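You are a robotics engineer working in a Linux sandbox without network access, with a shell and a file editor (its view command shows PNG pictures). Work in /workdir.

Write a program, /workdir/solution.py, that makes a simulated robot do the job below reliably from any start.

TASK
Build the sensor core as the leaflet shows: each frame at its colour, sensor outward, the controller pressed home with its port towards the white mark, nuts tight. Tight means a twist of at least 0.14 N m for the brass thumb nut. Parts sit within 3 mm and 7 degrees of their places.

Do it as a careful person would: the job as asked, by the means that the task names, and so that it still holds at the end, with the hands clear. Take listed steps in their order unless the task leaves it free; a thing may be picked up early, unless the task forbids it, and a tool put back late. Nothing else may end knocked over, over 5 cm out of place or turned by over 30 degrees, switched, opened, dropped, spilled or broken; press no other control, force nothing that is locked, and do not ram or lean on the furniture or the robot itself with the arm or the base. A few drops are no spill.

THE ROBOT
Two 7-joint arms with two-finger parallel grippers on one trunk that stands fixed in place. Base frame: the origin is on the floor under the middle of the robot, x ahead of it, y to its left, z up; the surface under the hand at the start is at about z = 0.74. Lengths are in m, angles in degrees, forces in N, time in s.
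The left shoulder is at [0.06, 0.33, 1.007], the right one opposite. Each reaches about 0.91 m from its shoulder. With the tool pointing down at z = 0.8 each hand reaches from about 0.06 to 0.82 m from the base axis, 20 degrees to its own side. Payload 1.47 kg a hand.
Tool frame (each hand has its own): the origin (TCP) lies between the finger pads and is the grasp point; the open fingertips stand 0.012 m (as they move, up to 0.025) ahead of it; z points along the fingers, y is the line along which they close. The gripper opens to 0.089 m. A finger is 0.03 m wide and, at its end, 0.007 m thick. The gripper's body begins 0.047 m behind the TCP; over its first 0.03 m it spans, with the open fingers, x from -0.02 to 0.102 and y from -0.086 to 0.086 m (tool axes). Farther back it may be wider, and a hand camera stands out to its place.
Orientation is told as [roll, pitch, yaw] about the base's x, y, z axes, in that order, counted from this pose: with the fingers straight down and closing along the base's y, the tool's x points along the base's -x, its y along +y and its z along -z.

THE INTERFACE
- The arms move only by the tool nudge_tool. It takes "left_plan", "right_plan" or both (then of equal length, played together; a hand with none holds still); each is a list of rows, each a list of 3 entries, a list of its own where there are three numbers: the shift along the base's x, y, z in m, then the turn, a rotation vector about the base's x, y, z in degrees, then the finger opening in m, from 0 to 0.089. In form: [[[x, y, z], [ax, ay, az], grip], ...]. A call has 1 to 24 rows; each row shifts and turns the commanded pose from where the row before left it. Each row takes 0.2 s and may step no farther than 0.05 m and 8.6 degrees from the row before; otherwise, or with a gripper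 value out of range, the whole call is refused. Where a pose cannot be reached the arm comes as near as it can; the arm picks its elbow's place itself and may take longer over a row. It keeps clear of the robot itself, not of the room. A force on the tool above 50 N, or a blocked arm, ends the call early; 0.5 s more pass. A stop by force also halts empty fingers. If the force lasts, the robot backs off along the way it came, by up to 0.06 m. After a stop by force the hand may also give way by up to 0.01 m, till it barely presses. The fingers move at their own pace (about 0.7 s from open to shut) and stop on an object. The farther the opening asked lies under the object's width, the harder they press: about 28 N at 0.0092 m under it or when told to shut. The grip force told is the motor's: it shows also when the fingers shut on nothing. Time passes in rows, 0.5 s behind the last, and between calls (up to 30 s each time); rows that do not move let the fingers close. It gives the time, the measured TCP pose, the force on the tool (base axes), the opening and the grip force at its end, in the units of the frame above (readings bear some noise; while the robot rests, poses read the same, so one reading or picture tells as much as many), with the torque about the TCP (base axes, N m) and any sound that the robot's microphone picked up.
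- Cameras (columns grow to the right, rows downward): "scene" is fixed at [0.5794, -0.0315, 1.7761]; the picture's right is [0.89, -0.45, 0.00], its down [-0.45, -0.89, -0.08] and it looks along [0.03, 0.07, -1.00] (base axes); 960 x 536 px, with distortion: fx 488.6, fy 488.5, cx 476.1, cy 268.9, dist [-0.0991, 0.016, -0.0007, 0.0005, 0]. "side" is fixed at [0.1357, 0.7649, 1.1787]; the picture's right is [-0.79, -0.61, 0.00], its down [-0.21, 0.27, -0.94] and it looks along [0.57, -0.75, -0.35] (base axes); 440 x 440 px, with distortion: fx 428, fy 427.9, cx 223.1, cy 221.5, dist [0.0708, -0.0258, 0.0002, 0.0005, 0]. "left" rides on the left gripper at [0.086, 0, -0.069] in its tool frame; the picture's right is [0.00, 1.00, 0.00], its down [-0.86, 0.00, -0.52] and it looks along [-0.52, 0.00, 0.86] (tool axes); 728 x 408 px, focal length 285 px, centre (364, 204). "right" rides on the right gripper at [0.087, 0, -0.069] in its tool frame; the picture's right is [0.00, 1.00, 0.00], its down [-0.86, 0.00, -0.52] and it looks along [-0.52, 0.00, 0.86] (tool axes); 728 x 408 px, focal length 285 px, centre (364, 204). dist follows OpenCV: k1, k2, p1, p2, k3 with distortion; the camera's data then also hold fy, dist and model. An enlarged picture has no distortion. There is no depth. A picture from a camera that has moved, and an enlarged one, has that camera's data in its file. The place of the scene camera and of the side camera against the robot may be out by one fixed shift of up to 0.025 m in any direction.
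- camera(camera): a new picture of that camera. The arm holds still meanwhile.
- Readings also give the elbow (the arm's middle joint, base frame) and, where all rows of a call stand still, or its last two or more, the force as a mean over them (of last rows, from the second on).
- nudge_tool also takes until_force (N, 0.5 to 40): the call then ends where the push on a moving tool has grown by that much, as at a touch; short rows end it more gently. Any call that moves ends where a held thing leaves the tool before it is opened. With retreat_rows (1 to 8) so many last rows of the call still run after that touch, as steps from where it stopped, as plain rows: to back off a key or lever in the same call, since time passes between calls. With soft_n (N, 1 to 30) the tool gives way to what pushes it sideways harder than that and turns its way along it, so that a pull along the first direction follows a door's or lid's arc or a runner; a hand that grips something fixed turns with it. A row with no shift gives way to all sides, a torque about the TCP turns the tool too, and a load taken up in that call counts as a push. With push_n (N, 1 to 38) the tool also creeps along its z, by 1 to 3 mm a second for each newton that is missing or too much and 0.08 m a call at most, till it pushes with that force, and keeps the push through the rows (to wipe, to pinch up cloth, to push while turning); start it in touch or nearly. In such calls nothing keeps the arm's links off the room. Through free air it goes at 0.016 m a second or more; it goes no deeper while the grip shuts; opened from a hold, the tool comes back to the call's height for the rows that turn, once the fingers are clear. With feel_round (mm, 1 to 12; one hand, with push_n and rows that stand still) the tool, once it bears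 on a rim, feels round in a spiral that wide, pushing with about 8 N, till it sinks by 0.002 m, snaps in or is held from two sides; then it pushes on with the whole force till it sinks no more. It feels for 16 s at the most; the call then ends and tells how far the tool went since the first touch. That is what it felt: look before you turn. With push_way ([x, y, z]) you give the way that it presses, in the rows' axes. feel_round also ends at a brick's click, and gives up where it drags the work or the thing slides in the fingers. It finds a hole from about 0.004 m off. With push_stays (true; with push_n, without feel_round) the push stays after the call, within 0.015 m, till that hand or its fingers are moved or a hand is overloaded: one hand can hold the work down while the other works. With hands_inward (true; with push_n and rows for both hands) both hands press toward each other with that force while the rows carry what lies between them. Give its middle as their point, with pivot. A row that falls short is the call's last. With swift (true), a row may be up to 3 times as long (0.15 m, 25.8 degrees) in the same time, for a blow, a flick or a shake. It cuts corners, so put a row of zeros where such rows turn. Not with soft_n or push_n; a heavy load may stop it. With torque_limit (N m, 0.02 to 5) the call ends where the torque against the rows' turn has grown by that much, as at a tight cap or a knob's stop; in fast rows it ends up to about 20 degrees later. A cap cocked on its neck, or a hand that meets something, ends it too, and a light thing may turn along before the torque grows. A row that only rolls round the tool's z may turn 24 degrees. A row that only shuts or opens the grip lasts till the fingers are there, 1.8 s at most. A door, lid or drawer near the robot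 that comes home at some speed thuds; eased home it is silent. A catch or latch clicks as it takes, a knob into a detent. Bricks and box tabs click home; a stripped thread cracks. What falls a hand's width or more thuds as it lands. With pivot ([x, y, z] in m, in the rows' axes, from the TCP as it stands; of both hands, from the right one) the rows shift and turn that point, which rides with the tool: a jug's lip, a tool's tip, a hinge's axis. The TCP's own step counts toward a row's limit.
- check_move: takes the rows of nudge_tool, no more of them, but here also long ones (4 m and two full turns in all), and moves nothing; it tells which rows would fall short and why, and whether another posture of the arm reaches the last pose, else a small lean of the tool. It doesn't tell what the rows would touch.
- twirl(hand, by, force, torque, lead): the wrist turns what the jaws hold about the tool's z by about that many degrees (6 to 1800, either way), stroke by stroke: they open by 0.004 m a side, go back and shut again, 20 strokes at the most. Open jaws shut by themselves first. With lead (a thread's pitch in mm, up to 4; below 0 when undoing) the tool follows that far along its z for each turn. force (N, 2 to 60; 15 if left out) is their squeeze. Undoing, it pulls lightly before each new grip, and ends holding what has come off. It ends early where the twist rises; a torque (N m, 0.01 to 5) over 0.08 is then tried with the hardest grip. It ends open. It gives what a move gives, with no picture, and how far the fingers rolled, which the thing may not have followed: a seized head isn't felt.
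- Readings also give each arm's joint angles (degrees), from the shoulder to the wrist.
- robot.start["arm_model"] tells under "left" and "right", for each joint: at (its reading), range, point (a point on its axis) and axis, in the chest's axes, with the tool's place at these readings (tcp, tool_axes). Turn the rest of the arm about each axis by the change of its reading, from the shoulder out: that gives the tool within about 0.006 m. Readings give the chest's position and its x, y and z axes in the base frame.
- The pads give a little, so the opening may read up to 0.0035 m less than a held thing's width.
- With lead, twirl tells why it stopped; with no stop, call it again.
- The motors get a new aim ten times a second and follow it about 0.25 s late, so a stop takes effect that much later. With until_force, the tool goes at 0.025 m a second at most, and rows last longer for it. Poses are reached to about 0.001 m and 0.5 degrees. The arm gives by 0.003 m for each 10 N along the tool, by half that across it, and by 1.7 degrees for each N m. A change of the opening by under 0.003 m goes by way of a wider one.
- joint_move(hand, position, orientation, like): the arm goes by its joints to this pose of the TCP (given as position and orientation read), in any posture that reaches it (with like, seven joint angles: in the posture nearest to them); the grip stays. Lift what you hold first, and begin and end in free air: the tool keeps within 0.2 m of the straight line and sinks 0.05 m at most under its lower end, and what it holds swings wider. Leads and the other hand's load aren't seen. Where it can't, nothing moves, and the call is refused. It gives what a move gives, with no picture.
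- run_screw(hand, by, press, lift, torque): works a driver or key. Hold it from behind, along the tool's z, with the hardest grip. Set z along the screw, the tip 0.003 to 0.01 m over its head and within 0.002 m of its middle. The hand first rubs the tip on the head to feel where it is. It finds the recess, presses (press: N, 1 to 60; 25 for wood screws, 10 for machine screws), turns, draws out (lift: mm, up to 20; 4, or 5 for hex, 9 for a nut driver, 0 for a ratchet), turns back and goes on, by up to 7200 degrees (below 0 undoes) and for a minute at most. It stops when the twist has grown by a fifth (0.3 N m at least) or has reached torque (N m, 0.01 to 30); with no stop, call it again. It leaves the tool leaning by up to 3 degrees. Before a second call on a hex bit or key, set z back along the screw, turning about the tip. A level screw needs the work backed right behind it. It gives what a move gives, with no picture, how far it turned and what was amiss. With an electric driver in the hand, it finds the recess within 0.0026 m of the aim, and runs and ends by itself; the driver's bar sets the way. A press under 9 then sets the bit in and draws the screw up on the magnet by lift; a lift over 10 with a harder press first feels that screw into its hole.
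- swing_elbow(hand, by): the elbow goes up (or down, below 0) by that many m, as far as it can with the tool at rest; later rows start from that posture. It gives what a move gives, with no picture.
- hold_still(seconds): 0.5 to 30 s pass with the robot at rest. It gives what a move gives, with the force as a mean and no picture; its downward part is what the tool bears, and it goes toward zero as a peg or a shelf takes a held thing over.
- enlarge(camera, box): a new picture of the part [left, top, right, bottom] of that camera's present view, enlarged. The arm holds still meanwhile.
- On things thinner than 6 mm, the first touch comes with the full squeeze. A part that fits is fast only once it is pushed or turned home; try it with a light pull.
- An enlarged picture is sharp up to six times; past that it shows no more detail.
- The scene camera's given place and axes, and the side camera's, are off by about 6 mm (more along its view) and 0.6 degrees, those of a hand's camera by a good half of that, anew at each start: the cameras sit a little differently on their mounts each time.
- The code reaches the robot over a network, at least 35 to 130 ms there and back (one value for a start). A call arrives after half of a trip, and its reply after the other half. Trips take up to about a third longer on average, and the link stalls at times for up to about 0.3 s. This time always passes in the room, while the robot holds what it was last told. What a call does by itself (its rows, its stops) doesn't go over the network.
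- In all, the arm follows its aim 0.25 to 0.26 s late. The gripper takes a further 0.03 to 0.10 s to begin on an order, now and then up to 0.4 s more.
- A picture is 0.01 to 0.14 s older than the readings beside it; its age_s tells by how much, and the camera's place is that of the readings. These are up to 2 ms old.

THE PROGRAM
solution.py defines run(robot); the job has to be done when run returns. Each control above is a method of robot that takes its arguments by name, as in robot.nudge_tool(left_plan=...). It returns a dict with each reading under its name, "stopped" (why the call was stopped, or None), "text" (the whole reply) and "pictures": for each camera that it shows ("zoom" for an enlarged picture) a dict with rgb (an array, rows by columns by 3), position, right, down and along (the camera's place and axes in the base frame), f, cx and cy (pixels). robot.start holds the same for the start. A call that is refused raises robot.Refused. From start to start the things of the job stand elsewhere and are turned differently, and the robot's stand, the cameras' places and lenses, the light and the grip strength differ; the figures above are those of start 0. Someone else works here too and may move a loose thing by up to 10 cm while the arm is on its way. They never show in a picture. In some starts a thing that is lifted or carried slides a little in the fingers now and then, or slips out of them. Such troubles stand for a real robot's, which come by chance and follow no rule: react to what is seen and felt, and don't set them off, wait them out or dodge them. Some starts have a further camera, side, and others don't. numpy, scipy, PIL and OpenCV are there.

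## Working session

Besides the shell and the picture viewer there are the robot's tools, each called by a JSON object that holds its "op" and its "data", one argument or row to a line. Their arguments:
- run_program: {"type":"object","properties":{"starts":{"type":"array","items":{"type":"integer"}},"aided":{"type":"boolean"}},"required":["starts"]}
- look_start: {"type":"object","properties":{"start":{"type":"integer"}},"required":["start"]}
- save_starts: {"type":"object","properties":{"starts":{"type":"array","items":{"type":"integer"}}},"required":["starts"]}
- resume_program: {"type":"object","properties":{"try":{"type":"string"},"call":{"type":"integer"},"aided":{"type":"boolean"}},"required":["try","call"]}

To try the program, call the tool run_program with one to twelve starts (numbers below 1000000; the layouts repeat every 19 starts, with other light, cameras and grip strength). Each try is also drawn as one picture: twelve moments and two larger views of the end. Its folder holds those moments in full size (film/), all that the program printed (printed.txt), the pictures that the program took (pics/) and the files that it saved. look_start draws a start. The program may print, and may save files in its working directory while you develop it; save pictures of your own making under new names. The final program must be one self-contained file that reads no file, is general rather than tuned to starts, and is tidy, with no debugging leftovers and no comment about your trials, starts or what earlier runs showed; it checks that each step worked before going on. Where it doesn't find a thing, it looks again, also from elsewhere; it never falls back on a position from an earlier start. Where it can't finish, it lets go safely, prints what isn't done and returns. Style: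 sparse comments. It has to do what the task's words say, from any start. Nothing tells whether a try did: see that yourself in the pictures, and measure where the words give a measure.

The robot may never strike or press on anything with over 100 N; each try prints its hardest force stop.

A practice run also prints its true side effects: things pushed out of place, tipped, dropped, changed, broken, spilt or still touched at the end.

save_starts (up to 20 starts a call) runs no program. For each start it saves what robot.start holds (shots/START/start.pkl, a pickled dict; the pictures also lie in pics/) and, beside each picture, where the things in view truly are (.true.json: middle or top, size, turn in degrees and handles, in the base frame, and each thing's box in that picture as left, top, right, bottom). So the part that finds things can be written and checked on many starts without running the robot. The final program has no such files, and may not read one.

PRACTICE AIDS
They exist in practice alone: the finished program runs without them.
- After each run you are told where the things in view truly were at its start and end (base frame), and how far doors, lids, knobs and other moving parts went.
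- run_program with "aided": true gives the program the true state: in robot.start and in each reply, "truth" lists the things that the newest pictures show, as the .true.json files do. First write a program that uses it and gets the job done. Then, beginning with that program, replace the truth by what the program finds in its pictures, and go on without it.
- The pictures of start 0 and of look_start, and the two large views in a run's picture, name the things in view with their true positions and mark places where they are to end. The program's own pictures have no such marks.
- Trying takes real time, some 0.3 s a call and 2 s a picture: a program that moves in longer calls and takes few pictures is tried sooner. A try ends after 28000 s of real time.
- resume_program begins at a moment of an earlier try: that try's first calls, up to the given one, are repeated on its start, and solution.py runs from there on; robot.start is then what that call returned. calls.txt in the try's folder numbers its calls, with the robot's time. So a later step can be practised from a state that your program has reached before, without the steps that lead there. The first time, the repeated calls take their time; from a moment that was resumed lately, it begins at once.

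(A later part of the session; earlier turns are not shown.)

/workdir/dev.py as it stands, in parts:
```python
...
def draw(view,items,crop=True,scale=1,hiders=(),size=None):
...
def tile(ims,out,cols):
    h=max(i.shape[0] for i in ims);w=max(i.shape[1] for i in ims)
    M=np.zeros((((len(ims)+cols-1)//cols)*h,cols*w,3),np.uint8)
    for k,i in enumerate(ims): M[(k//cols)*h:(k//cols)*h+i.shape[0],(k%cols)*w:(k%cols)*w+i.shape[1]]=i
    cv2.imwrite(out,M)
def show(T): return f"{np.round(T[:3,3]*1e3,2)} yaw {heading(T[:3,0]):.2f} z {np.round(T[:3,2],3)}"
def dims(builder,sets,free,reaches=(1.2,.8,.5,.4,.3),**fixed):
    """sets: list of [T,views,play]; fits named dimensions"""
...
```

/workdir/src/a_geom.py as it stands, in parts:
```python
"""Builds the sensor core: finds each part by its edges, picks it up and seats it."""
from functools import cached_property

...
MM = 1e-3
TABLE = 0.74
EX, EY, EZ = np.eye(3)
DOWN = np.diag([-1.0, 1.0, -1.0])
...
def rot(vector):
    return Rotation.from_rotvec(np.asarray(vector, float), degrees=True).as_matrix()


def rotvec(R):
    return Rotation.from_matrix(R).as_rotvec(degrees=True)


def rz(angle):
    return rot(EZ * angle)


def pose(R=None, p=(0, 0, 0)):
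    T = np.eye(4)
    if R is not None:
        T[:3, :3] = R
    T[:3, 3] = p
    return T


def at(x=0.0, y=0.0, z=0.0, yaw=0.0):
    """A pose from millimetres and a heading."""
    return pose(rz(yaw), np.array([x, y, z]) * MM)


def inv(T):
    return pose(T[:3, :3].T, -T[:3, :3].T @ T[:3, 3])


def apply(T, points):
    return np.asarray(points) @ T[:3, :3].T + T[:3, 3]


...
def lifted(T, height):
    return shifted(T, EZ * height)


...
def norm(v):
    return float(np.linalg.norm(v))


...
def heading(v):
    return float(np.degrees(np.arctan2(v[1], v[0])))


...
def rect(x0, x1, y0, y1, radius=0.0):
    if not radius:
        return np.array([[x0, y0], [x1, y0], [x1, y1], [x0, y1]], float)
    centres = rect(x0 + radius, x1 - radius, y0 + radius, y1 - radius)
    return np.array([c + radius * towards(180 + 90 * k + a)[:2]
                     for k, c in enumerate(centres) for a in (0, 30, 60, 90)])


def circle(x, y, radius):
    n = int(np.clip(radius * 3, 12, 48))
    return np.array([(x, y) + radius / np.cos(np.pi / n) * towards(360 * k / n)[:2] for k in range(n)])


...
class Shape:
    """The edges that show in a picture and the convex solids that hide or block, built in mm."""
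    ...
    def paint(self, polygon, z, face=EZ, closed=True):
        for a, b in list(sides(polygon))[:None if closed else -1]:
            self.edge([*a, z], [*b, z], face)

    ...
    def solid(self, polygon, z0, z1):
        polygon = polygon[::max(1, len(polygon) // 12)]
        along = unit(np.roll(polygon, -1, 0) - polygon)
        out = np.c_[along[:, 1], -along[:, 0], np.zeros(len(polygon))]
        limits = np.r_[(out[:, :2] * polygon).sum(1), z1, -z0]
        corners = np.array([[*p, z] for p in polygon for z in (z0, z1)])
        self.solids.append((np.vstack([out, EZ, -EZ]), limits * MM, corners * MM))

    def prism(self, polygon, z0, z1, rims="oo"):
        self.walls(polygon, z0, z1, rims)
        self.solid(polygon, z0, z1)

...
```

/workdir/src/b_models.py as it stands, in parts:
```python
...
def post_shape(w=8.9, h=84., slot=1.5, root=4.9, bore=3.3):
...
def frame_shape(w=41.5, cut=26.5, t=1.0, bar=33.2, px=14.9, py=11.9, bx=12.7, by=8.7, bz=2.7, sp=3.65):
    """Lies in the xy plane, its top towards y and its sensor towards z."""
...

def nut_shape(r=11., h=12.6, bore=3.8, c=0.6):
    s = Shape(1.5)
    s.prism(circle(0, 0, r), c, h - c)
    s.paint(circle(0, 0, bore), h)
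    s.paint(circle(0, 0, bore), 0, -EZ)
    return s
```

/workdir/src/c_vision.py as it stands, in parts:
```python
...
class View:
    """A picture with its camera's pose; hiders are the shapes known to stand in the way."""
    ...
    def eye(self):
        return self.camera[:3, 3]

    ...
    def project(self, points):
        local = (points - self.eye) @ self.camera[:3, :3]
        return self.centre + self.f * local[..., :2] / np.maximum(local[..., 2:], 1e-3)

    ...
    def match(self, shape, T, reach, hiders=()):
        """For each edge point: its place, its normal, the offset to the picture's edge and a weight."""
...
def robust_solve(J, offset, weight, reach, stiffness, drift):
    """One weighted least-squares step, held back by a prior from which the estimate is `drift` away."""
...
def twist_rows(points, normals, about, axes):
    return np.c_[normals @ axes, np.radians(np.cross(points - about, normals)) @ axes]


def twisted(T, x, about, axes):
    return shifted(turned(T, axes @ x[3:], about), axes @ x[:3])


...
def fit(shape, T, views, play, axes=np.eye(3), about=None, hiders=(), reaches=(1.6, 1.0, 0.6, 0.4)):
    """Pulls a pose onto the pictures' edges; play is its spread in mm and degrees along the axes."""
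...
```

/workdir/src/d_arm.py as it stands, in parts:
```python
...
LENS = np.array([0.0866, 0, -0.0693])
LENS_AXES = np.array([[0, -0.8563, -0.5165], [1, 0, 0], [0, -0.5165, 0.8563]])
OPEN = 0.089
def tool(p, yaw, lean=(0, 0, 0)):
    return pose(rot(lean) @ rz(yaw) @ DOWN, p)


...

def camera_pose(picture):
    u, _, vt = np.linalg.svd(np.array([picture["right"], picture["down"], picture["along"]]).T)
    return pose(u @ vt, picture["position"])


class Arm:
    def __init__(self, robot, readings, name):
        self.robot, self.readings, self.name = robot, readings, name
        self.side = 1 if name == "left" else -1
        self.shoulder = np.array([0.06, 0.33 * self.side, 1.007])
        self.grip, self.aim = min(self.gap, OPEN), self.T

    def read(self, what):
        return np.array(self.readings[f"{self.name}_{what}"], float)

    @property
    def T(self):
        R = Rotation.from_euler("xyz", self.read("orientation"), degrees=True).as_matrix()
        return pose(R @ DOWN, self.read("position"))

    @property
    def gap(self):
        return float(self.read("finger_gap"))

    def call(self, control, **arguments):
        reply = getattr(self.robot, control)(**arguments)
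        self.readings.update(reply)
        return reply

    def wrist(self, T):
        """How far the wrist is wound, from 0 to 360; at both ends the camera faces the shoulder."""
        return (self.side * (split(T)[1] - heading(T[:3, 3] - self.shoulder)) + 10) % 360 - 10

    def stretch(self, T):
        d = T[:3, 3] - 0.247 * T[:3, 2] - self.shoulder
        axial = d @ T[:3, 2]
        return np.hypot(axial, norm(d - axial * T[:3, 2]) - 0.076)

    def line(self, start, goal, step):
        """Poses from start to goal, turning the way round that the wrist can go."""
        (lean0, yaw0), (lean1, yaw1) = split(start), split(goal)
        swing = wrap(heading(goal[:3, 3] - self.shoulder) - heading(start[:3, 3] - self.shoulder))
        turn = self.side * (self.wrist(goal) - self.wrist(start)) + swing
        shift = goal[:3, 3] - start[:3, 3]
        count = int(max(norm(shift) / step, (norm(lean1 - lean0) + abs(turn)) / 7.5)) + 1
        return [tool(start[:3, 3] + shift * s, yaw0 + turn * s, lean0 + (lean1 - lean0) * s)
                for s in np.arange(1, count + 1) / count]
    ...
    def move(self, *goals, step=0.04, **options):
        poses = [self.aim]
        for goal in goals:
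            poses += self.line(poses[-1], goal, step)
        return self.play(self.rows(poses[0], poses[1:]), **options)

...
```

```bash
cd /workdir && python3 - <<'E'
exec(open('dev.py').read())
log=pickle.load(open('runs/009_start7/log.pkl','rb'))
for tag,A,T,j,t in log:
    e=(T[:3,3]-A[:3,3])*1e3
    print(f"{tag:5s}",' '.join(f'{v:6.1f}' for v in T[:3,3]*1e3),'|',' '.join(f'{v:5.2f}' for v in e),'|',' '.join(f'{v:4.1f}' for v in rotvec(T[:3,:3]@tool([0,0,0],-100)[:3,:3].T)))
E
```

```text
big    450.0    1.6  929.0 |  0.00  1.60 -1.00 | -0.1 -0.2 -0.1
x      449.9    1.3  929.0 | -0.35  1.30 -1.00 | -0.0 -0.2  0.1
x      449.7    0.3  929.8 | -0.80  0.30 -0.20 | -0.0 -0.2  0.1
x      450.8    0.1  928.9 |  0.05  0.10 -1.10 | -0.0 -0.2  0.1
x      450.7    0.1  929.0 | -0.30  0.10 -1.00 | -0.0 -0.2  0.1
x      450.8   -0.4  928.6 | -0.45 -0.40 -1.40 | -0.0 -0.2  0.1
x      450.7   -0.3  928.4 | -0.80 -0.30 -1.60 | -0.0 -0.2  0.1
x      450.7   -0.3  928.5 | -1.05 -0.30 -1.50 | -0.0 -0.2  0.1
x      451.7   -0.5  929.2 | -0.30 -0.50 -0.80 | -0.0 -0.2  0.1
x      451.7   -0.5  929.2 | -0.55 -0.50 -0.80 | -0.0 -0.2  0.1
x      451.7   -0.5  929.2 | -0.80 -0.50 -0.80 | -0.0 -0.2  0.1
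x      451.7   -0.5  929.2 | -1.05 -0.50 -0.80 | -0.0 -0.2  0.1
x      452.7   -0.5  929.2 | -0.30 -0.50 -0.80 | -0.0 -0.2  0.1
x      452.7   -0.6  929.2 | -0.55 -0.60 -0.80 | -0.0 -0.2  0.1
x      452.7   -0.6  929.2 | -0.80 -0.60 -0.80 | -0.0 -0.2  0.1
x      453.8   -0.6  929.2 |  0.05 -0.60 -0.80 | -0.0 -0.2  0.1
x      453.8   -0.7  929.2 | -0.20 -0.70 -0.80 | -0.0 -0.2  0.1
y      453.7   -0.6  930.3 | -0.30 -0.85  0.30 | -0.0 -0.2  0.1
y      453.8   -0.6  929.3 | -0.20 -1.10 -0.70 | -0.1 -0.2  0.1
y      453.7    0.5  929.4 | -0.30 -0.25 -0.60 | -0.0 -0.2  0.1
y      453.7    0.4  929.4 | -0.30 -0.60 -0.60 | -0.0 -0.2  0.1
y      453.7    0.4  929.4 | -0.30 -0.85 -0.60 | -0.0 -0.2  0.1
y      452.7    0.3  929.3 | -1.30 -1.20 -0.70 | -0.0 -0.2  0.1
y      452.8    0.3  929.3 | -1.20 -1.45 -0.70 | -0.0 -0.2  0.1
y      452.8    0.3  929.3 | -1.20 -1.70 -0.70 | -0.0 -0.2  0.1
y      452.8    1.5  928.2 | -1.20 -0.75 -1.80 | -0.1 -0.2  0.1
y      453.0    1.4  929.5 | -1.00 -1.10 -0.50 | -0.0 -0.2  0.1
y      452.9    1.4  929.2 | -1.10 -1.35 -0.80 | -0.0 -0.2  0.1
y      452.9    1.4  929.3 | -1.10 -1.60 -0.70 | -0.0 -0.2  0.1
y      452.9    1.4  929.3 | -1.10 -1.85 -0.70 | -0.0 -0.2  0.1
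y      452.1    1.6  929.4 | -1.90 -1.90 -0.60 | -0.0 -0.2  0.1
y      451.9    2.3  929.3 | -2.10 -1.45 -0.70 | -0.0 -0.2  0.1
y      452.0    3.5  929.2 | -2.00 -0.50 -0.80 | -0.0 -0.2  0.1
z      452.0    3.5  929.1 | -2.00 -0.50 -0.65 | -0.0 -0.2  0.1
z      452.0    3.5  929.2 | -2.00 -0.50 -0.30 | -0.0 -0.2  0.1
z      452.0    3.5  929.1 | -2.00 -0.50 -0.15 | -0.0 -0.2  0.1
z      453.0    2.3  928.9 | -1.00 -1.70 -0.10 | -0.0 -0.2  0.1
z      452.9    2.4  929.0 | -1.10 -1.60  0.25 | -0.0 -0.2  0.1
z      452.9    3.5  928.1 | -1.10 -0.50 -0.40 | -0.0 -0.2  0.1
z      452.9    3.5  928.2 | -1.10 -0.50 -0.05 | -0.0 -0.2  0.1
z      453.0    2.3  928.3 | -1.00 -1.70  0.30 | -0.0 -0.2  0.1
z      453.0    2.4  928.4 | -1.00 -1.60  0.65 | -0.0 -0.2  0.1
z      452.0    2.5  928.3 | -2.00 -1.50  0.80 | -0.0 -0.2  0.1
z      451.9    2.7  926.9 | -2.10 -1.30 -0.35 | -0.0 -0.2  0.1
z      452.0    2.7  927.0 | -2.00 -1.30 -0.00 | -0.0 -0.2  0.1
z      452.0    2.7  927.0 | -2.00 -1.30  0.25 | -0.0 -0.2  0.1
z      451.9    2.5  926.2 | -2.10 -1.50 -0.30 | -0.0 -0.2  0.1
z      453.0    2.4  926.2 | -1.00 -1.60 -0.05 | -0.0 -0.2  0.1
z      452.9    2.4  926.2 | -1.10 -1.60  0.20 | -0.0 -0.2  0.1
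rx     452.9    2.4  926.2 | -1.10 -1.60  0.20 | -0.0 -0.2  0.1
rx     452.5    1.8  925.8 | -1.50 -2.20 -0.20 |  0.3  0.1  0.1
rx     452.3    1.8  926.9 | -1.70 -2.20  0.90 |  0.3  0.1  0.1
rx     453.7    2.6  927.3 | -0.30 -1.40  1.30 |  0.2  0.2  0.1
rx     453.7    2.5  927.2 | -0.30 -1.50  1.20 |  0.7  0.1  0.1
rx     452.3    2.9  927.1 | -1.70 -1.10  1.10 |  0.7  0.1  0.1
rx     452.4    2.8  927.0 | -1.60 -1.20  1.00 |  0.7  0.1  0.1
rx     452.4    2.8  927.0 | -1.60 -1.20  1.00 |  0.7  0.1  0.1
rx     452.6    2.9  926.2 | -1.40 -1.10  0.20 |  1.2  0.1  0.1
rx     452.7    3.0  926.3 | -1.30 -1.00  0.30 |  1.2 -0.0  0.1
rx     452.7    3.0  926.3 | -1.30 -1.00  0.30 |  1.2 -0.0  0.1
rx     452.7    3.0  926.3 | -1.30 -1.00  0.30 |  1.2 -0.0  0.1
rz     452.7    3.0  926.3 | -1.30 -1.00  0.30 |  1.2 -0.0  0.1
rz     452.7    3.0  926.3 | -1.30 -1.00  0.30 |  1.2 -0.0  0.1
rz     452.7    3.0  926.3 | -1.30 -1.00  0.30 |  1.2 -0.0  0.1
rz     453.3    1.9  926.6 | -0.70 -2.10  0.60 |  1.3 -0.0  0.6
rz     453.3    2.9  926.5 | -0.70 -1.10  0.50 |  1.2 -0.0  0.6
rz     453.3    2.8  926.6 | -0.70 -1.20  0.60 |  1.2 -0.0  0.6
rz     453.3    2.8  926.6 | -0.70 -1.20  0.60 |  1.2 -0.0  0.6
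rz     453.2    2.8  925.5 | -0.80 -1.20 -0.50 |  1.2  0.1  1.1
rz     453.2    2.8  925.7 | -0.80 -1.20 -0.30 |  1.2  0.0  1.1
rz     453.2    2.9  926.9 | -0.80 -1.10  0.90 |  1.3 -0.0  1.1
rz     453.2    2.8  926.8 | -0.80 -1.20  0.80 |  1.2  0.0  1.1
rz     454.2    2.7  926.7 |  0.20 -1.30  0.70 |  1.2  0.1  1.6
z3     453.2    2.7  923.5 | -0.80 -1.30  0.50 |  1.2  0.1  1.6
z3     453.8    3.8  920.0 | -0.20 -0.20 -0.00 |  1.2  0.0  1.6
z3     453.9    3.0  917.0 | -0.10 -1.00 -0.00 |  1.3  0.1  1.6
z3     453.0    3.2  913.1 | -1.00 -0.80 -0.90 |  1.2  0.1  1.6
z3     453.0    3.0  910.9 | -1.00 -1.00 -0.10 |  1.2  0.1  1.6
z3     453.8    3.1  908.5 | -0.20 -0.90  0.50 |  1.2  0.0  1.6
z3     453.6    2.9  904.7 | -0.40 -1.10 -0.30 |  1.2  0.0  1.6
z3     453.8    2.9  902.1 | -0.20 -1.10  0.10 |  1.2  0.1  1.6
z3     452.7    2.2  899.1 | -1.30 -1.80  0.10 |  1.2  0.1  1.6
z3     453.6    1.9  895.8 | -0.40 -2.10 -0.20 |  1.2  0.1  1.6
z3     453.4    2.2  893.6 | -0.60 -1.80  0.60 |  1.2  0.1  1.6
z3     453.8    2.4  889.8 | -0.20 -1.60 -0.20 |  1.2  0.1  1.6
up     453.3    4.1  919.0 | -0.70  0.10 -1.00 |  1.3 -0.0  1.6
down   453.7    2.8  890.0 | -0.30 -1.20 -0.00 |  1.2  0.1  1.6
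up     452.8    2.1  917.6 | -1.20 -1.90 -2.40 |  1.3 -0.0  1.6
downf  452.9    3.0  889.7 | -1.10 -1.00 -0.30 |  1.2  0.1  1.6
up     452.0    3.7  921.4 | -2.00 -0.30  1.40 |  1.3 -0.0  1.6
down   452.7    3.6  891.4 | -1.30 -0.40  1.40 |  1.2  0.1  1.6
up     453.2    5.6  920.5 | -0.80  1.60  0.50 |  1.2  0.0  1.6
downf  453.8    3.1  890.3 | -0.20 -0.90  0.30 |  1.2  0.1  1.6
up     452.5    2.5  919.8 | -1.50 -1.50 -0.20 |  1.2  0.0  1.7
down   453.4    2.4  891.3 | -0.60 -1.60  1.30 |  1.2  0.1  1.6
up     451.2    4.6  921.0 | -2.80  0.60  1.00 |  1.3 -0.0  1.6
downf  453.5    2.5  891.8 | -0.50 -1.50  1.80 |  1.2  0.1  1.6
bigx   511.5    3.2  889.7 | -2.50 -0.80 -0.30 |  1.5  0.2  1.6
bigx   453.2    1.9  890.4 | -0.80 -2.10  0.40 |  1.6 -0.1  1.6
bigx   512.5    3.5  889.6 | -1.50 -0.50 -0.40 |  1.5  0.2  1.7
bigx   450.8    2.0  889.9 | -3.20 -2.00 -0.10 |  1.6 -0.1  1.6
bigx   512.6    2.6  892.7 | -1.40 -1.40  2.70 |  1.5  0.1  1.6
bigx   452.1    3.2  893.8 | -1.90 -0.80  3.80 |  1.6 -0.1  1.6
bigr   452.4    2.7  890.7 | -1.60 -1.30  0.70 |  1.5  0.5 31.5
bigr   453.7    2.1  891.0 | -0.30 -1.90  1.00 |  1.6  0.0  1.4
bigr   454.1    3.2  890.6 |  0.10 -0.80  0.60 |  1.5  0.4 31.4
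bigr   452.8    3.2  891.3 | -1.20 -0.80  1.30 |  1.6  0.0  1.6
bigr   452.4    3.1  891.0 | -1.60 -0.90  1.00 |  1.5  0.5 31.8
bigr   453.3    2.9  890.0 | -0.70 -1.10 -0.00 |  1.6  0.0  1.3
```

```bash
cd /workdir
python3 - <<'E'
import re
s=open('/workdir/src/b_models.py').read()
s+='''

@lru_cache
def hand_shape(gap):
    """The gripper in its tool frame, open by a whole number of millimetres."""
    s, inner, tip = Shape(), gap / 2, fingertip(gap * MM) / MM
    for i in (-1, 1):
        for half, thick, z0, z1 in ((15, 6.5, tip - 10, tip), (15, 12.5, tip - 41, tip - 10), (9, 21, tip - 65, tip - 36)):
            s.solid(rect(-half, half, *sorted((i * inner, i * (inner + thick)))), z0, z1)
    s.solid(rect(-8, 8, -54 - 0.4 * gap, 54 + 0.4 * gap), -77, -37)
    s.solid(rect(-21, 21, -46, 46), -77, -47)
    s.solid(rect(-40, 40, -50, 50, 20), -200, -77)
    s.solid(rect(20, 106, -16, 16), -115, -66)
    return s


def fingertip(gap):
    """How far the fingertips stand ahead of the TCP."""
    return np.interp(gap / MM, (30, 45, 60, 75, 89), (25, 23.5, 21, 17, 12)) * MM
'''
open('/workdir/src/b_models.py','w').write(s)
s=open('/workdir/src/a_geom.py').read()
s=s.replace("import cached_property","import cached_property, lru_cache")
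open('/workdir/src/a_geom.py','w').write(s)
s=open('/workdir/src/d_arm.py').read()
s=s.replace('''        self.grip, self.aim = min(self.gap, OPEN), self.T
''','''        self.grip, self.aim, self.mount = min(self.gap, OPEN), self.T, np.eye(4)
        self.lens = robot.start["pictures"][name]
''')
s=s.replace('''def camera_pose(''','''def stance(point, azimuth, distance, slant=20.0, off_axis=20.0, aside=0.0):
    """The tool pose whose camera sees the point from that azimuth, at that slant from the vertical."""
    R = rz(azimuth + 180) @ rot(EY * (off_axis - slant)) @ DOWN
    return pose(R, point - R @ (LENS + distance * rot(-EY * off_axis) @ rot(EX * aside) @ EZ))


def zoom_box(pixels, size):
    """A box of the picture's proportions round the pixels."""
    low, high = np.clip(pixels.min(0), 0, size), np.clip(pixels.max(0), 0, size)
    half = size * np.clip(((high - low + 8) / size).max(), 1 / 6, 1) / 2
    middle = np.clip((low + high) / 2, half, size - half)
    return [int(round(v)) for v in (*(middle - half), *(middle + half))]


def camera_pose(''')
s+='''
    @property
    def hand(self):
        return hand_shape(round(self.gap / MM)), self.T

    def reaches(self, T):
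        return (self.stretch(T) < 0.638 and 12 < self.wrist(T) < 322
                and norm((T[:3, 3] - 0.247 * T[:3, 2] - self.shoulder)[:2]) > 0.2)

    def view(self, points=None):
        """A picture from the hand's camera, enlarged round the points if there are any."""
        self.call("hold_still", seconds=0.5)
        if points is None:
            picture = self.robot.camera(camera=self.name)["pictures"][self.name]
        else:
            whole = View(self.lens, self.T @ pose(LENS_AXES, LENS) @ self.mount)
            box = zoom_box(whole.project(points), whole.size)
            picture = self.robot.enlarge(camera=self.name, box=box)["pictures"]["zoom"]
        axes = camera_pose(picture)[:3, :3]
        camera = pose(axes, self.T[:3, 3] + axes @ LENS_AXES.T @ LENS)
        fingers = Shape()
        fingers.solids = self.hand[0].solids[:6]
        return View(picture, camera @ self.mount, [(fingers, self.T)])
'''
open('/workdir/src/d_arm.py','w').write(s)
E
cat > x3.py <<'E'

import pickle
def dump(v): return dict(rgb=v.rgb,f=v.f,cx=v.centre[0],cy=v.centre[1],camera=v.camera)
def ball(p,r): return np.array(p)+np.vstack([np.eye(3),-np.eye(3)])*r
def run(robot):
    rd=dict(robot.start);L=Arm(robot,rd,'left');R=Arm(robot,rd,'right')
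    tr=rd['truth'];log={}
    for a in (L,R):
        a.move(tool([0.29,0.33*a.side,1.02],a.side*90));print(a.read('elbow'))
    p=robot.camera(camera='scene')['pictures']['scene'];log['scene']=p
    W=View(p,camera_pose(p));log['tiles']=[]
    for x0,x1 in ((.25,.62),(.53,.9)):
        for y0,y1 in ((-.56,-.12),(-.2,.24),(.16,.6)):
            box=zoom_box(W.project(np.c_[rect(x0,x1,y0,y1),[TABLE]*4]),W.size);print(box)
            log['tiles'].append(robot.enlarge(camera='scene',box=box)['pictures']['zoom'])
    tr=robot.camera(camera='scene')['truth'];log['truth']=tr
    def look(a,tag,p,r,az,d,slant,off=20):
        T=stance(np.array(p),heading(a.shoulder-p)+az,d,slant,off)
        if not a.reaches(T): print('no',tag,az);return
        up=lambda T:pose(T[:3,:3],[*T[:2,3],max(T[2,3],0.95)])
        a.move(up(a.aim),up(T),T);log.setdefault(tag,[]).append(dump(a.view(ball(p,r))))
    posts=np.mean([t['centre'] for t in tr if 'post' in t['name']],0)+[-.025,0,-.03]
    fr=np.mean([t['centre'] for t in tr if 'sensor' in t['name']],0)+[0,0,-.02]
    for az,sl in ((45,35),(-45,45),(-100,15)): look(R,'stand',posts,.1,az,.33,sl)
    for t in tr:
        if 'nut' in t['name']:
            look(R,'nut',t['centre'],.02,-40,.3,20)
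            look(R,'nut',t['centre'],.02,-50,.42,66)
    R.move(lifted(R.aim,.1),tool([0.29,-0.33,1.02],-90))
    for az,sl in ((45,35),(-45,45),(100,15)): look(L,'rack',fr,.1,az,.33,sl)
    pickle.dump(log,open('log.pkl','wb'))
E
./mkx x3.py
```

```text
(no output)
```

{"op": "run_program", "data": {
  "starts": [2,1,4],
  "aided": true
}}

```text
start 2: the program ran to its end; ended at 82 s after 51 calls; force stops 0; side effects: none; picture: runs/010_start2/film.png
truly, at the start (base frame, m): core base middle [0.541, 0.1, 0.793], turned -38.0 degrees; yellow sensor frame middle [0.496, 0.357, 0.786], turned -1.0 degrees; red sensor frame middle [0.495, 0.313, 0.786], turned -1.0 degrees; green sensor frame middle [0.494, 0.269, 0.786], turned -1.0 degrees; blue sensor frame middle [0.493, 0.225, 0.786], turned -1.0 degrees; black corner post middle [0.61, -0.098, 0.79], turned -89.0 degrees; black corner post middle [0.611, -0.146, 0.79], turned -89.0 degrees; black corner post middle [0.612, -0.194, 0.79], turned -89.0 degrees; black corner post middle [0.613, -0.242, 0.79], turned -89.0 degrees; orange battery pack middle [0.736, 0.08, 0.748], turned -20.0 degrees; drive motor middle [0.708, -0.085, 0.753], turned -171.0 degrees; green deck board middle [0.739, -0.168, 0.755], turned -62.0 degrees; top frame middle [0.732, 0.359, 0.755], turned 79.0 degrees; brass thumb nut middle [0.473, -0.061, 0.746], turned 61.0 degrees; brass thumb nut middle [0.512, -0.176, 0.746], turned -66.0 degrees; brass thumb nut middle [0.493, -0.241, 0.746], turned -93.0 degrees
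truly, at the end (base frame, m): core base middle [0.541, 0.1, 0.793], turned -38.0 degrees; yellow sensor frame middle [0.496, 0.357, 0.786], turned -1.0 degrees; red sensor frame middle [0.495, 0.313, 0.786], turned -1.0 degrees; green sensor frame middle [0.494, 0.269, 0.786], turned -1.0 degrees; blue sensor frame middle [0.493, 0.225, 0.786], turned -1.0 degrees; black corner post middle [0.61, -0.098, 0.79], turned -89.0 degrees; black corner post middle [0.611, -0.146, 0.79], turned -89.0 degrees; black corner post middle [0.612, -0.194, 0.79], turned -89.0 degrees; black corner post middle [0.613, -0.242, 0.79], turned -89.0 degrees; orange battery pack middle [0.736, 0.08, 0.748], turned -20.0 degrees; drive motor middle [0.708, -0.085, 0.753], turned -171.0 degrees; green deck board middle [0.739, -0.168, 0.755], turned -62.0 degrees; top frame middle [0.732, 0.359, 0.755], turned 79.0 degrees; brass thumb nut middle [0.473, -0.061, 0.746], turned 61.0 degrees; brass thumb nut middle [0.512, -0.176, 0.746], turned -66.0 degrees; brass thumb nut middle [0.493, -0.241, 0.746], turned -93.0 degrees
[-0.1353  0.3674  1.2299]
[ 0.0686 -0.4227  1.2902]
[278, 349, 613, 536]
[196, 191, 632, 434]
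[184, 43, 586, 267]
[387, 323, 769, 536]
[326, 167, 756, 407]
[309, 21, 705, 242]

start 1: the program ran to its end; ended at 83 s after 51 calls; force stops 0; side effects: none; picture: runs/010_start1/film.png
truly, at the start (base frame, m): core base middle [0.59, -0.11, 0.793], turned -79.0 degrees; yellow sensor frame middle [0.422, 0.211, 0.786], turned 26.0 degrees; red sensor frame middle [0.442, 0.172, 0.786], turned 26.0 degrees; green sensor frame middle [0.461, 0.132, 0.786], turned 26.0 degrees; blue sensor frame middle [0.481, 0.093, 0.786], turned 26.0 degrees; black corner post middle [0.46, -0.167, 0.79], turned -98.0 degrees; black corner post middle [0.453, -0.215, 0.79], turned -98.0 degrees; black corner post middle [0.447, -0.262, 0.79], turned -98.0 degrees; black corner post middle [0.44, -0.31, 0.79], turned -98.0 degrees; orange battery pack middle [0.422, -0.02, 0.748], turned 81.0 degrees; drive motor middle [0.618, 0.012, 0.753], turned -180.0 degrees; green deck board middle [0.704, -0.345, 0.755], turned -94.0 degrees; top frame middle [0.62, 0.199, 0.755], turned 85.0 degrees; brass thumb nut middle [0.408, -0.16, 0.754], turned -98.0 degrees; brass thumb nut middle [0.611, -0.218, 0.746], turned -55.0 degrees; brass thumb nut middle [0.395, -0.255, 0.754], turned -98.0 degrees
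truly, at the end (base frame, m): core base middle [0.59, -0.11, 0.793], turned -79.0 degrees; yellow sensor frame middle [0.422, 0.211, 0.786], turned 26.0 degrees; red sensor frame middle [0.442, 0.172, 0.786], turned 26.0 degrees; green sensor frame middle [0.461, 0.132, 0.786], turned 26.0 degrees; blue sensor frame middle [0.481, 0.093, 0.786], turned 26.0 degrees; black corner post middle [0.46, -0.167, 0.79], turned -98.0 degrees; black corner post middle [0.453, -0.215, 0.79], turned -98.0 degrees; black corner post middle [0.447, -0.262, 0.79], turned -98.0 degrees; black corner post middle [0.44, -0.31, 0.79], turned -98.0 degrees; orange battery pack middle [0.422, -0.02, 0.748], turned 81.0 degrees; drive motor middle [0.618, 0.012, 0.753], turned -180.0 degrees; green deck board middle [0.704, -0.345, 0.755], turned -94.0 degrees; top frame middle [0.62, 0.199, 0.755], turned 85.0 degrees; brass thumb nut middle [0.408, -0.16, 0.754], turned -98.0 degrees; brass thumb nut middle [0.611, -0.218, 0.746], turned -55.0 degrees; brass thumb nut middle [0.395, -0.255, 0.754], turned -98.0 degrees
[-0.1354  0.3743  1.2284]
[-0.109  -0.4713  1.2063]
[115, 203, 641, 498]
[286, 113, 742, 367]
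[433, 33, 832, 255]
[253, 295, 685, 536]
[348, 196, 868, 486]
[502, 106, 953, 358]

start 4: the program ran to its end; ended at 83 s after 51 calls; force stops 0; side effects: none; picture: runs/010_start4/film.png
truly, at the start (base frame, m): core base middle [0.484, 0.067, 0.793], turned -154.0 degrees; yellow sensor frame middle [0.586, 0.351, 0.786], turned -28.0 degrees; red sensor frame middle [0.565, 0.312, 0.786], turned -28.0 degrees; green sensor frame middle [0.544, 0.274, 0.786], turned -28.0 degrees; blue sensor frame middle [0.523, 0.235, 0.786], turned -28.0 degrees; black corner post middle [0.619, -0.077, 0.79], turned -89.0 degrees; black corner post middle [0.621, -0.125, 0.79], turned -89.0 degrees; black corner post middle [0.622, -0.173, 0.79], turned -89.0 degrees; black corner post middle [0.623, -0.221, 0.79], turned -89.0 degrees; orange battery pack middle [0.697, -0.28, 0.748], turned -177.0 degrees; drive motor middle [0.695, 0.213, 0.753], turned 177.0 degrees; green deck board middle [0.755, -0.1, 0.755], turned -62.0 degrees; top frame middle [0.724, 0.31, 0.755], turned -96.0 degrees; brass thumb nut middle [0.413, -0.105, 0.746], turned -119.0 degrees; brass thumb nut middle [0.471, -0.197, 0.746], turned -129.0 degrees; brass thumb nut middle [0.539, -0.184, 0.75], turned 34.0 degrees
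truly, at the end (base frame, m): core base middle [0.484, 0.067, 0.793], turned -154.0 degrees; yellow sensor frame middle [0.586, 0.351, 0.786], turned -28.0 degrees; red sensor frame middle [0.565, 0.312, 0.786], turned -28.0 degrees; green sensor frame middle [0.544, 0.274, 0.786], turned -28.0 degrees; blue sensor frame middle [0.523, 0.235, 0.786], turned -28.0 degrees; black corner post middle [0.619, -0.077, 0.79], turned -89.0 degrees; black corner post middle [0.621, -0.125, 0.79], turned -89.0 degrees; black corner post middle [0.622, -0.173, 0.79], turned -89.0 degrees; black corner post middle [0.623, -0.221, 0.79], turned -89.0 degrees; orange battery pack middle [0.697, -0.28, 0.748], turned -177.0 degrees; drive motor middle [0.695, 0.213, 0.753], turned 177.0 degrees; green deck board middle [0.755, -0.1, 0.755], turned -62.0 degrees; top frame middle [0.724, 0.31, 0.755], turned -96.0 degrees; brass thumb nut middle [0.413, -0.105, 0.746], turned -119.0 degrees; brass thumb nut middle [0.471, -0.197, 0.746], turned -129.0 degrees; brass thumb nut middle [0.539, -0.184, 0.75], turned 34.0 degrees
[-0.135   0.364   1.2294]
[-0.1296 -0.3936  1.2247]
[387, 44, 862, 309]
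[256, 177, 826, 495]
[258, 333, 621, 536]
[281, 0, 718, 244]
[145, 117, 670, 410]
[50, 260, 544, 536]
```

```bash
ls -la --time-style=full-iso /workdir/runs/01*/log.pkl
```

```text
-rw-r--r-- 1 agent agent 21541839 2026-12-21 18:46:53.865446080 +0000 /workdir/runs/010_start1/log.pkl
-rw-r--r-- 1 agent agent 21541839 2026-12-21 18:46:50.821445975 +0000 /workdir/runs/010_start2/log.pkl
-rw-r--r-- 1 agent agent 21541839 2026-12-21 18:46:48.589445898 +0000 /workdir/runs/010_start4/log.pkl
```

```bash
cd /workdir && python3 - <<'E'
exec(open('dev.py').read())
ims=[]
for s in (2,1,4):
    log=pickle.load(open(f'runs/010_start{s}/log.pkl','rb'))
    for d in log['nut']:
        im=d['rgb'][54:354,214:514,::-1];ims.append(cv2.resize(im,(250,250),interpolation=cv2.INTER_AREA))
tile(ims,'v/a.png',6)
log=pickle.load(open(f'runs/010_start1/log.pkl','rb'))
tile([cv2.resize(d['rgb'][:,84:644,::-1],None,fx=.9,fy=.9,interpolation=cv2.INTER_AREA) for d in log['stand']+log['rack']],'v/b.png',3)
E
```

```text
(no output)
```

View /workdir/v/a.png

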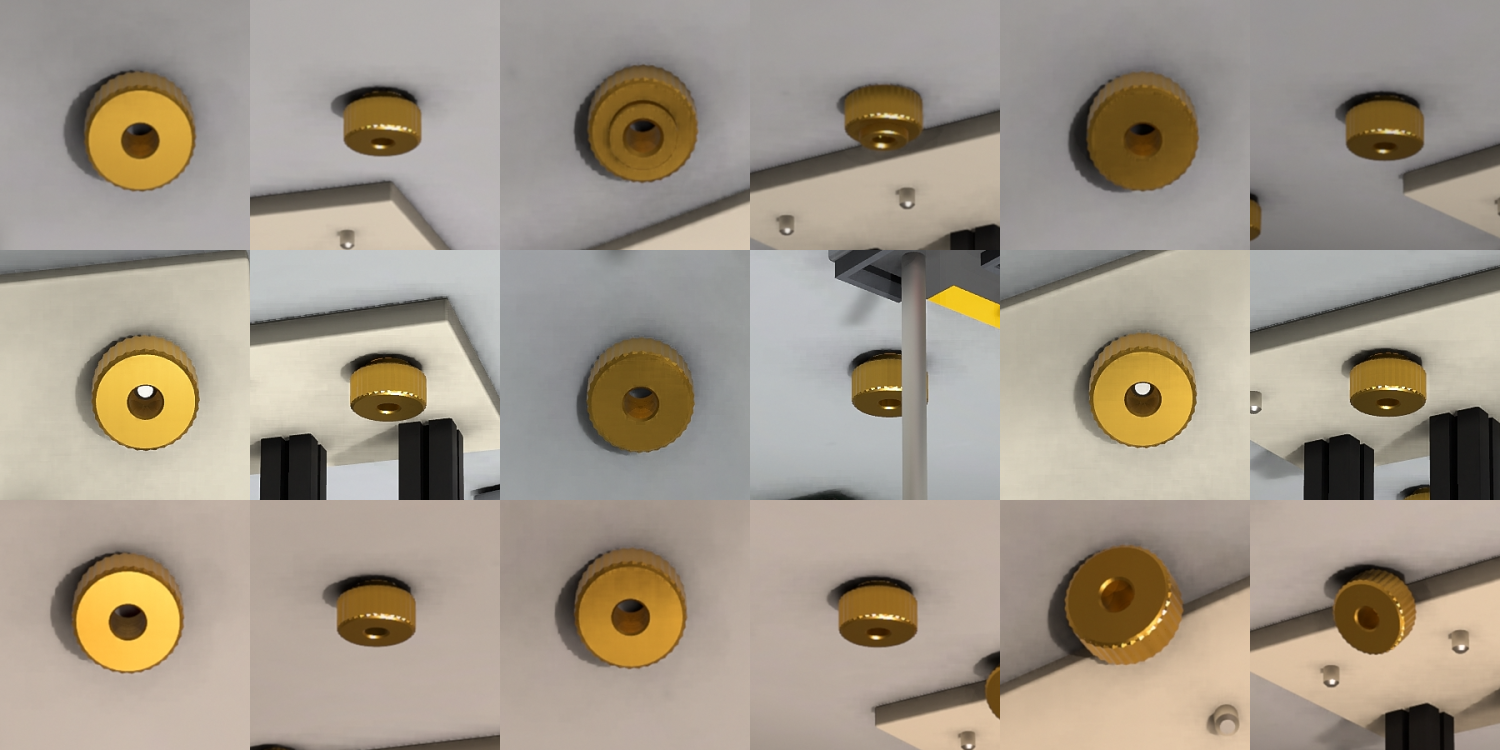

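View /workdir/v/b.png

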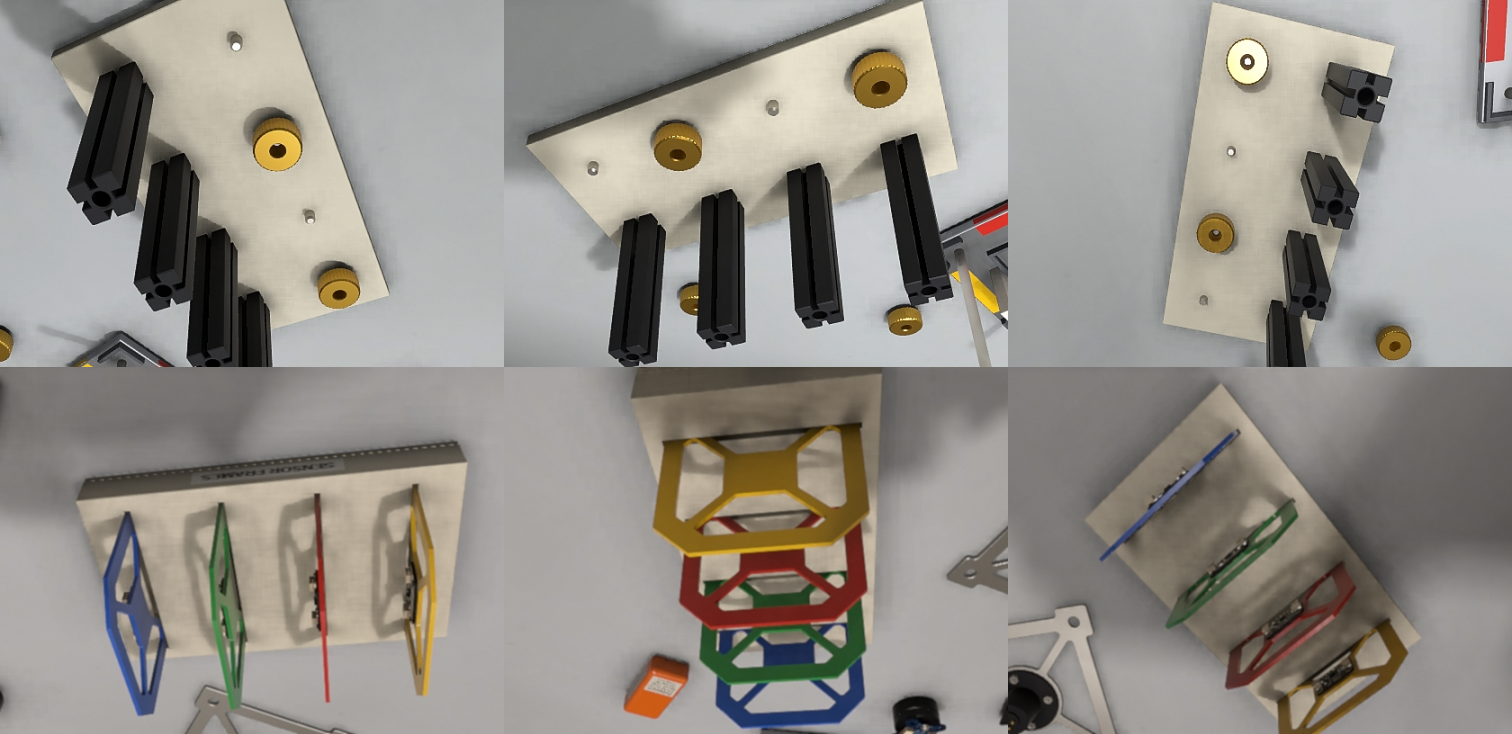

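```bash
cd /workdir && python3 - <<'E'
s=open('/workdir/src/b_models.py').read()
a=s.index('def nut_shape');b=s.index('@lru_cache\ndef hand_shape')
s=s[:a]+'''def nut_shape(r=10.9, h=12.6, bore=3.7, c=0.7, cr=6.5, ch=3.):
    s = Shape(1.5)
    s.prism(circle(0, 0, r), ch + c, h - c)
    s.prism(circle(0, 0, cr), 0, ch, "o-")
    s.paint(circle(0, 0, bore), h)
    s.paint(circle(0, 0, bore), 0, -EZ)
    return s


def stand_shape(w=46., l=98., t=8., px=24., pr=2.3, pz=14.):
    s = Shape(4)
    s.prism(rect(-w, w, -l, l), 0, t, "oa")
    for y in (-72, -24, 24, 72):
        s.prism(circle(-px, y, pr), t, pz, "--")
    return s


def rack_shape(w=48., l=88., t=20.):
    s = Shape(4)
    s.prism(rect(-w, w, -l, l), 0, t, "aa")
    return s


'''+s[b:]
open('/workdir/src/b_models.py','w').write(s)
E
cat >> dev.py <<'E'
def V(d): return View(d,d['camera'].copy())
def multi(pairs,views,reaches=(5,3,2,1.2,.8,.5)):
    """mount calibration from several level things"""
    n=len(pairs);st=1/np.array([0.02,0.02,0.002,0.5,0.5,10]*n+[.005]*3+[.6]*3)**2
    g=[v.camera for v in views];x=np.zeros(6*n+6);now=[T for _,T in pairs]
    for reach in np.array(reaches)*MM:
        rows=[]
        for i,(sh,T) in enumerate(pairs):
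            for v in views:
                P,N,o,w=v.match(sh,now[i],reach,[(pairs[j][0],now[j]) for j in range(n) if j!=i])
                J=np.zeros((len(P),6*n));J[:,6*i:6*i+6]=twist_rows(P,N,T[:3,3],np.eye(3))
                rows.append(np.c_[J,-twist_rows(P,N,v.eye,v.camera[:3,:3]),o,w])
        rows=np.vstack(rows);x=x+robust_solve(rows[:,:-2],rows[:,-2],rows[:,-1],reach,st,x)
        now=[twisted(T,x[6*i:6*i+6],T[:3,3],np.eye(3)) for i,(_,T) in enumerate(pairs)];m=pose(rot(x[-3:]),x[-6:-3])
        for v,c in zip(views,g): v.camera=c@m
    return m,now
E
python3 - <<'E'
exec(open('/workdir/dev.py').read())
ims=[];nuts=[];stands=[];racks=[]
for s in (2,1,4):
    log=pickle.load(open(f'runs/010_start{s}/log.pkl','rb'));tr=log['truth']
    vs=[V(d) for d in log['stand']]
    P=[at(*np.array(t['centre'][:2])*1e3,748,t['yaw']) for t in tr if 'post' in t['name']]
    m,P=multi([(post_shape(),T) for T in P],vs);print(show(m))
    c=np.mean([T[:3,3] for T in P],0);yaw=heading(P[0][:3,3]-P[3][:3,3])-90
    S=at(c[0]*1e3,c[1]*1e3,740,yaw)@at(-24)
    for v in vs:v.hiders=[(post_shape(),T) for T in P]
    S0=S.copy();st=[[S,vs,(.01,.01,.01,.01,.01,.01)]]
    sh,par=dims(stand_shape,st,['w','l','t','px','pz'],reaches=(6,4,2,1,.6))
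    st[0][2]=(3,3,.01,.01,.01,1);sh,par=dims(stand_shape,st,['w','l','t','px','pr'],**par);print(' off',show(inv(S0)@st[0][0]),[np.round(apply(inv(st[0][0]),T[:3,3])*1e3,1) for T in P[::3]])
    ims.append(draw(vs[1],[(sh,st[0][0])],size=(500,330)))
    N=[t for t in tr if 'nut' in t['name']]
    for k,t in enumerate(N):
        v2=[V(d) for d in log['nut'][2*k:2*k+2]]
        for v in v2:v.camera=v.camera@m
        if t['tilt'] not in(0,180):continue
        T=at(*np.array(t['centre'])*1e3)@pose(rot(EX*t['tilt']))@at(0,0,-6.3)
        sc,T=fit(nut_shape(),T,v2,(3,3,3,.5,.5,.01),reaches=(3,2,1,.6));print(' nut',round(sc,2),show(T));nuts.append([T,v2,(3,3,3,.5,.5,.01)])
    vs=[V(d) for d in log['rack']]
    F=[at(*np.array(t['centre'])*1e3,t['yaw'])@pose(rot(EX*90)) for t in tr if 'sensor' in t['name']]
    c=np.mean([T[:3,3] for T in F],0);R0=at(c[0]*1e3,c[1]*1e3,740,heading(F[0][:3,0]))
    for v in vs:v.hiders=[(rack_shape(),R0)]
    m,F=multi([(frame_shape(),T) for T in F],vs);print(show(m))
    for v in vs:v.hiders=[(frame_shape(),T) for T in F]
    st=[[R0,vs,(3,3,3,.01,.01,1)]];sh,par=dims(rack_shape,st,['w','l','t'],reaches=(8,6,4,2,1,.6));print(' rack',show(st[0][0]),[np.round(apply(inv(st[0][0]),T[:3,3])*1e3,1) for T in F])
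    ims.append(draw(vs[0],[(sh,st[0][0])],size=(500,330)))
sh,par=dims(nut_shape,nuts,['r','h','bore','c','cr','ch'])
for n in nuts:print(show(n[0]))
tile(ims[::2]+ims[1::2],'v/a.png',3)
tile([draw(v,[(sh,n[0])],size=(300,300)) for n in nuts[:2] for v in n[1]],'v/b.png',4)
E
```

```text
[-4.35  0.21 -5.96] yaw -0.05 z [0.004 0.004 1.   ]
stand_shape {'w': 52.79, 'l': 97.12, 't': 7.03, 'px': 28.61, 'pz': 14.0}
stand_shape {'w': 52.5, 'l': 97.11, 't': 7.04, 'px': 28.31, 'pr': 2.55}
 off [-0.35  0.02  0.02] yaw 0.02 z [0. 0. 1.] [array([24.4, 72.9,  8.4]), array([ 24.3, -73. ,   8.3])]
 nut 0.55 [472.97 -61.25 740.45] yaw 0.00 z [-0.003  0.     1.   ]
 nut 0.53 [ 512.23 -175.59  752.83] yaw 0.00 z [ 0.001 -0.001 -1.   ]
 nut 0.53 [ 493.23 -240.05  740.93] yaw 0.00 z [-0.002  0.002  1.   ]
[ 1.46  5.96 -1.87] yaw -0.55 z [-0.006 -0.013  1.   ]
rack_shape {'w': 47.95, 'l': 90.22, 't': 0.69}
 rack [490.53 294.54 754.88] yaw -0.54 z [0. 0. 1.] [array([ 5. , 63. , 33.6]), array([ 5.1, 21.9, 31.3]), array([  3.4, -22.5,  31.7]), array([  2.7, -66.7,  31.3])]
[ 1.15 -1.87 -7.1 ] yaw 0.09 z [-0.011 -0.002  1.   ]
stand_shape {'w': 49.07, 'l': 97.35, 't': 0.74, 'px': 22.41, 'pz': 14.0}
stand_shape {'w': 48.49, 'l': 97.26, 't': 0.11, 'px': 22.16, 'pr': 2.49}
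 off [-0.38  0.2   0.01] yaw -0.60 z [ 0.    -0.001  1.   ] [array([23.8, 73.5,  5.6]), array([ 25.4, -75.6,   4.3])]
 nut 0.68 [ 407.84 -158.07  747.63] yaw 0.00 z [-0.003  0.003  1.   ]
 nut 0.6 [ 611.46 -216.31  739.39] yaw 0.00 z [-0.001  0.002  1.   ]
 nut 0.68 [ 394.93 -253.08  747.55] yaw 0.00 z [-0.002  0.003  1.   ]
[ 1.65 -3.55 -2.49] yaw -0.27 z [-0.011  0.006  1.   ]
rack_shape {'w': 49.24, 'l': 87.72, 't': 21.11}
 rack [450.53 154.75 740.08] yaw 26.46 z [-0.001  0.     1.   ] [array([-0.4, 64. , 44.8]), array([-0.6, 20.4, 46.2]), array([ -0.9, -24.9,  45.8]), array([ -0.8, -67.2,  47.7])]
[-3.14  3.65 -0.22] yaw -0.31 z [0.008 0.002 1.   ]
stand_shape {'w': 52.55, 'l': 96.95, 't': 7.58, 'px': 23.45, 'pz': 14.0}
stand_shape {'w': 52.5, 'l': 96.94, 't': 7.56, 'px': 23.47, 'pr': 2.16}
 off [-0.11  0.02  0.02] yaw 0.03 z [0. 0. 1.] [array([24.2, 72.8,  9.3]), array([ 24.1, -73. ,   8.9])]
 nut 0.56 [ 413.58 -105.18  740.74] yaw -0.00 z [-0.003 -0.001  1.   ]
 nut 0.56 [ 470.97 -196.42  740.42] yaw 0.00 z [-0.002  0.001  1.   ]
[-4.46  3.44 -8.63] yaw 0.37 z [ 0.007 -0.     1.   ]
rack_shape {'w': 50.11, 'l': 89.05, 't': 21.54}
 rack [554.92 296.91 743.1 ] yaw -28.16 z [-0.  0.  1.] [array([ 0.3, 64.4, 45.4]), array([ 0.3, 20.3, 45.1]), array([  0.5, -23.6,  45. ]), array([  1. , -67.4,  44.7])]
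nut_shape {'r': 11.07, 'h': 12.79, 'bore': 3.62, 'c': 0.56, 'cr': 6.72, 'ch': 2.73}
[472.9  -61.21 740.45] yaw -0.00 z [-0.003 -0.003  1.   ]
[ 511.97 -175.35  752.88] yaw 0.00 z [-0.002 -0.    -1.   ]
[ 493.39 -240.3   740.6 ] yaw 0.00 z [-0.003  0.004  1.   ]
[ 407.69 -158.05  747.62] yaw 0.00 z [-0.001  0.     1.   ]
[ 611.44 -216.26  739.35] yaw -0.00 z [0.002 0.003 1.   ]
[ 394.82 -253.08  747.52] yaw 0.00 z [0.002 0.    1.   ]
[ 413.64 -105.02  740.76] yaw -0.00 z [-0.008 -0.002  1.   ]
[ 470.91 -196.33  740.59] yaw 0.00 z [-0.007  0.002  1.   ]
```

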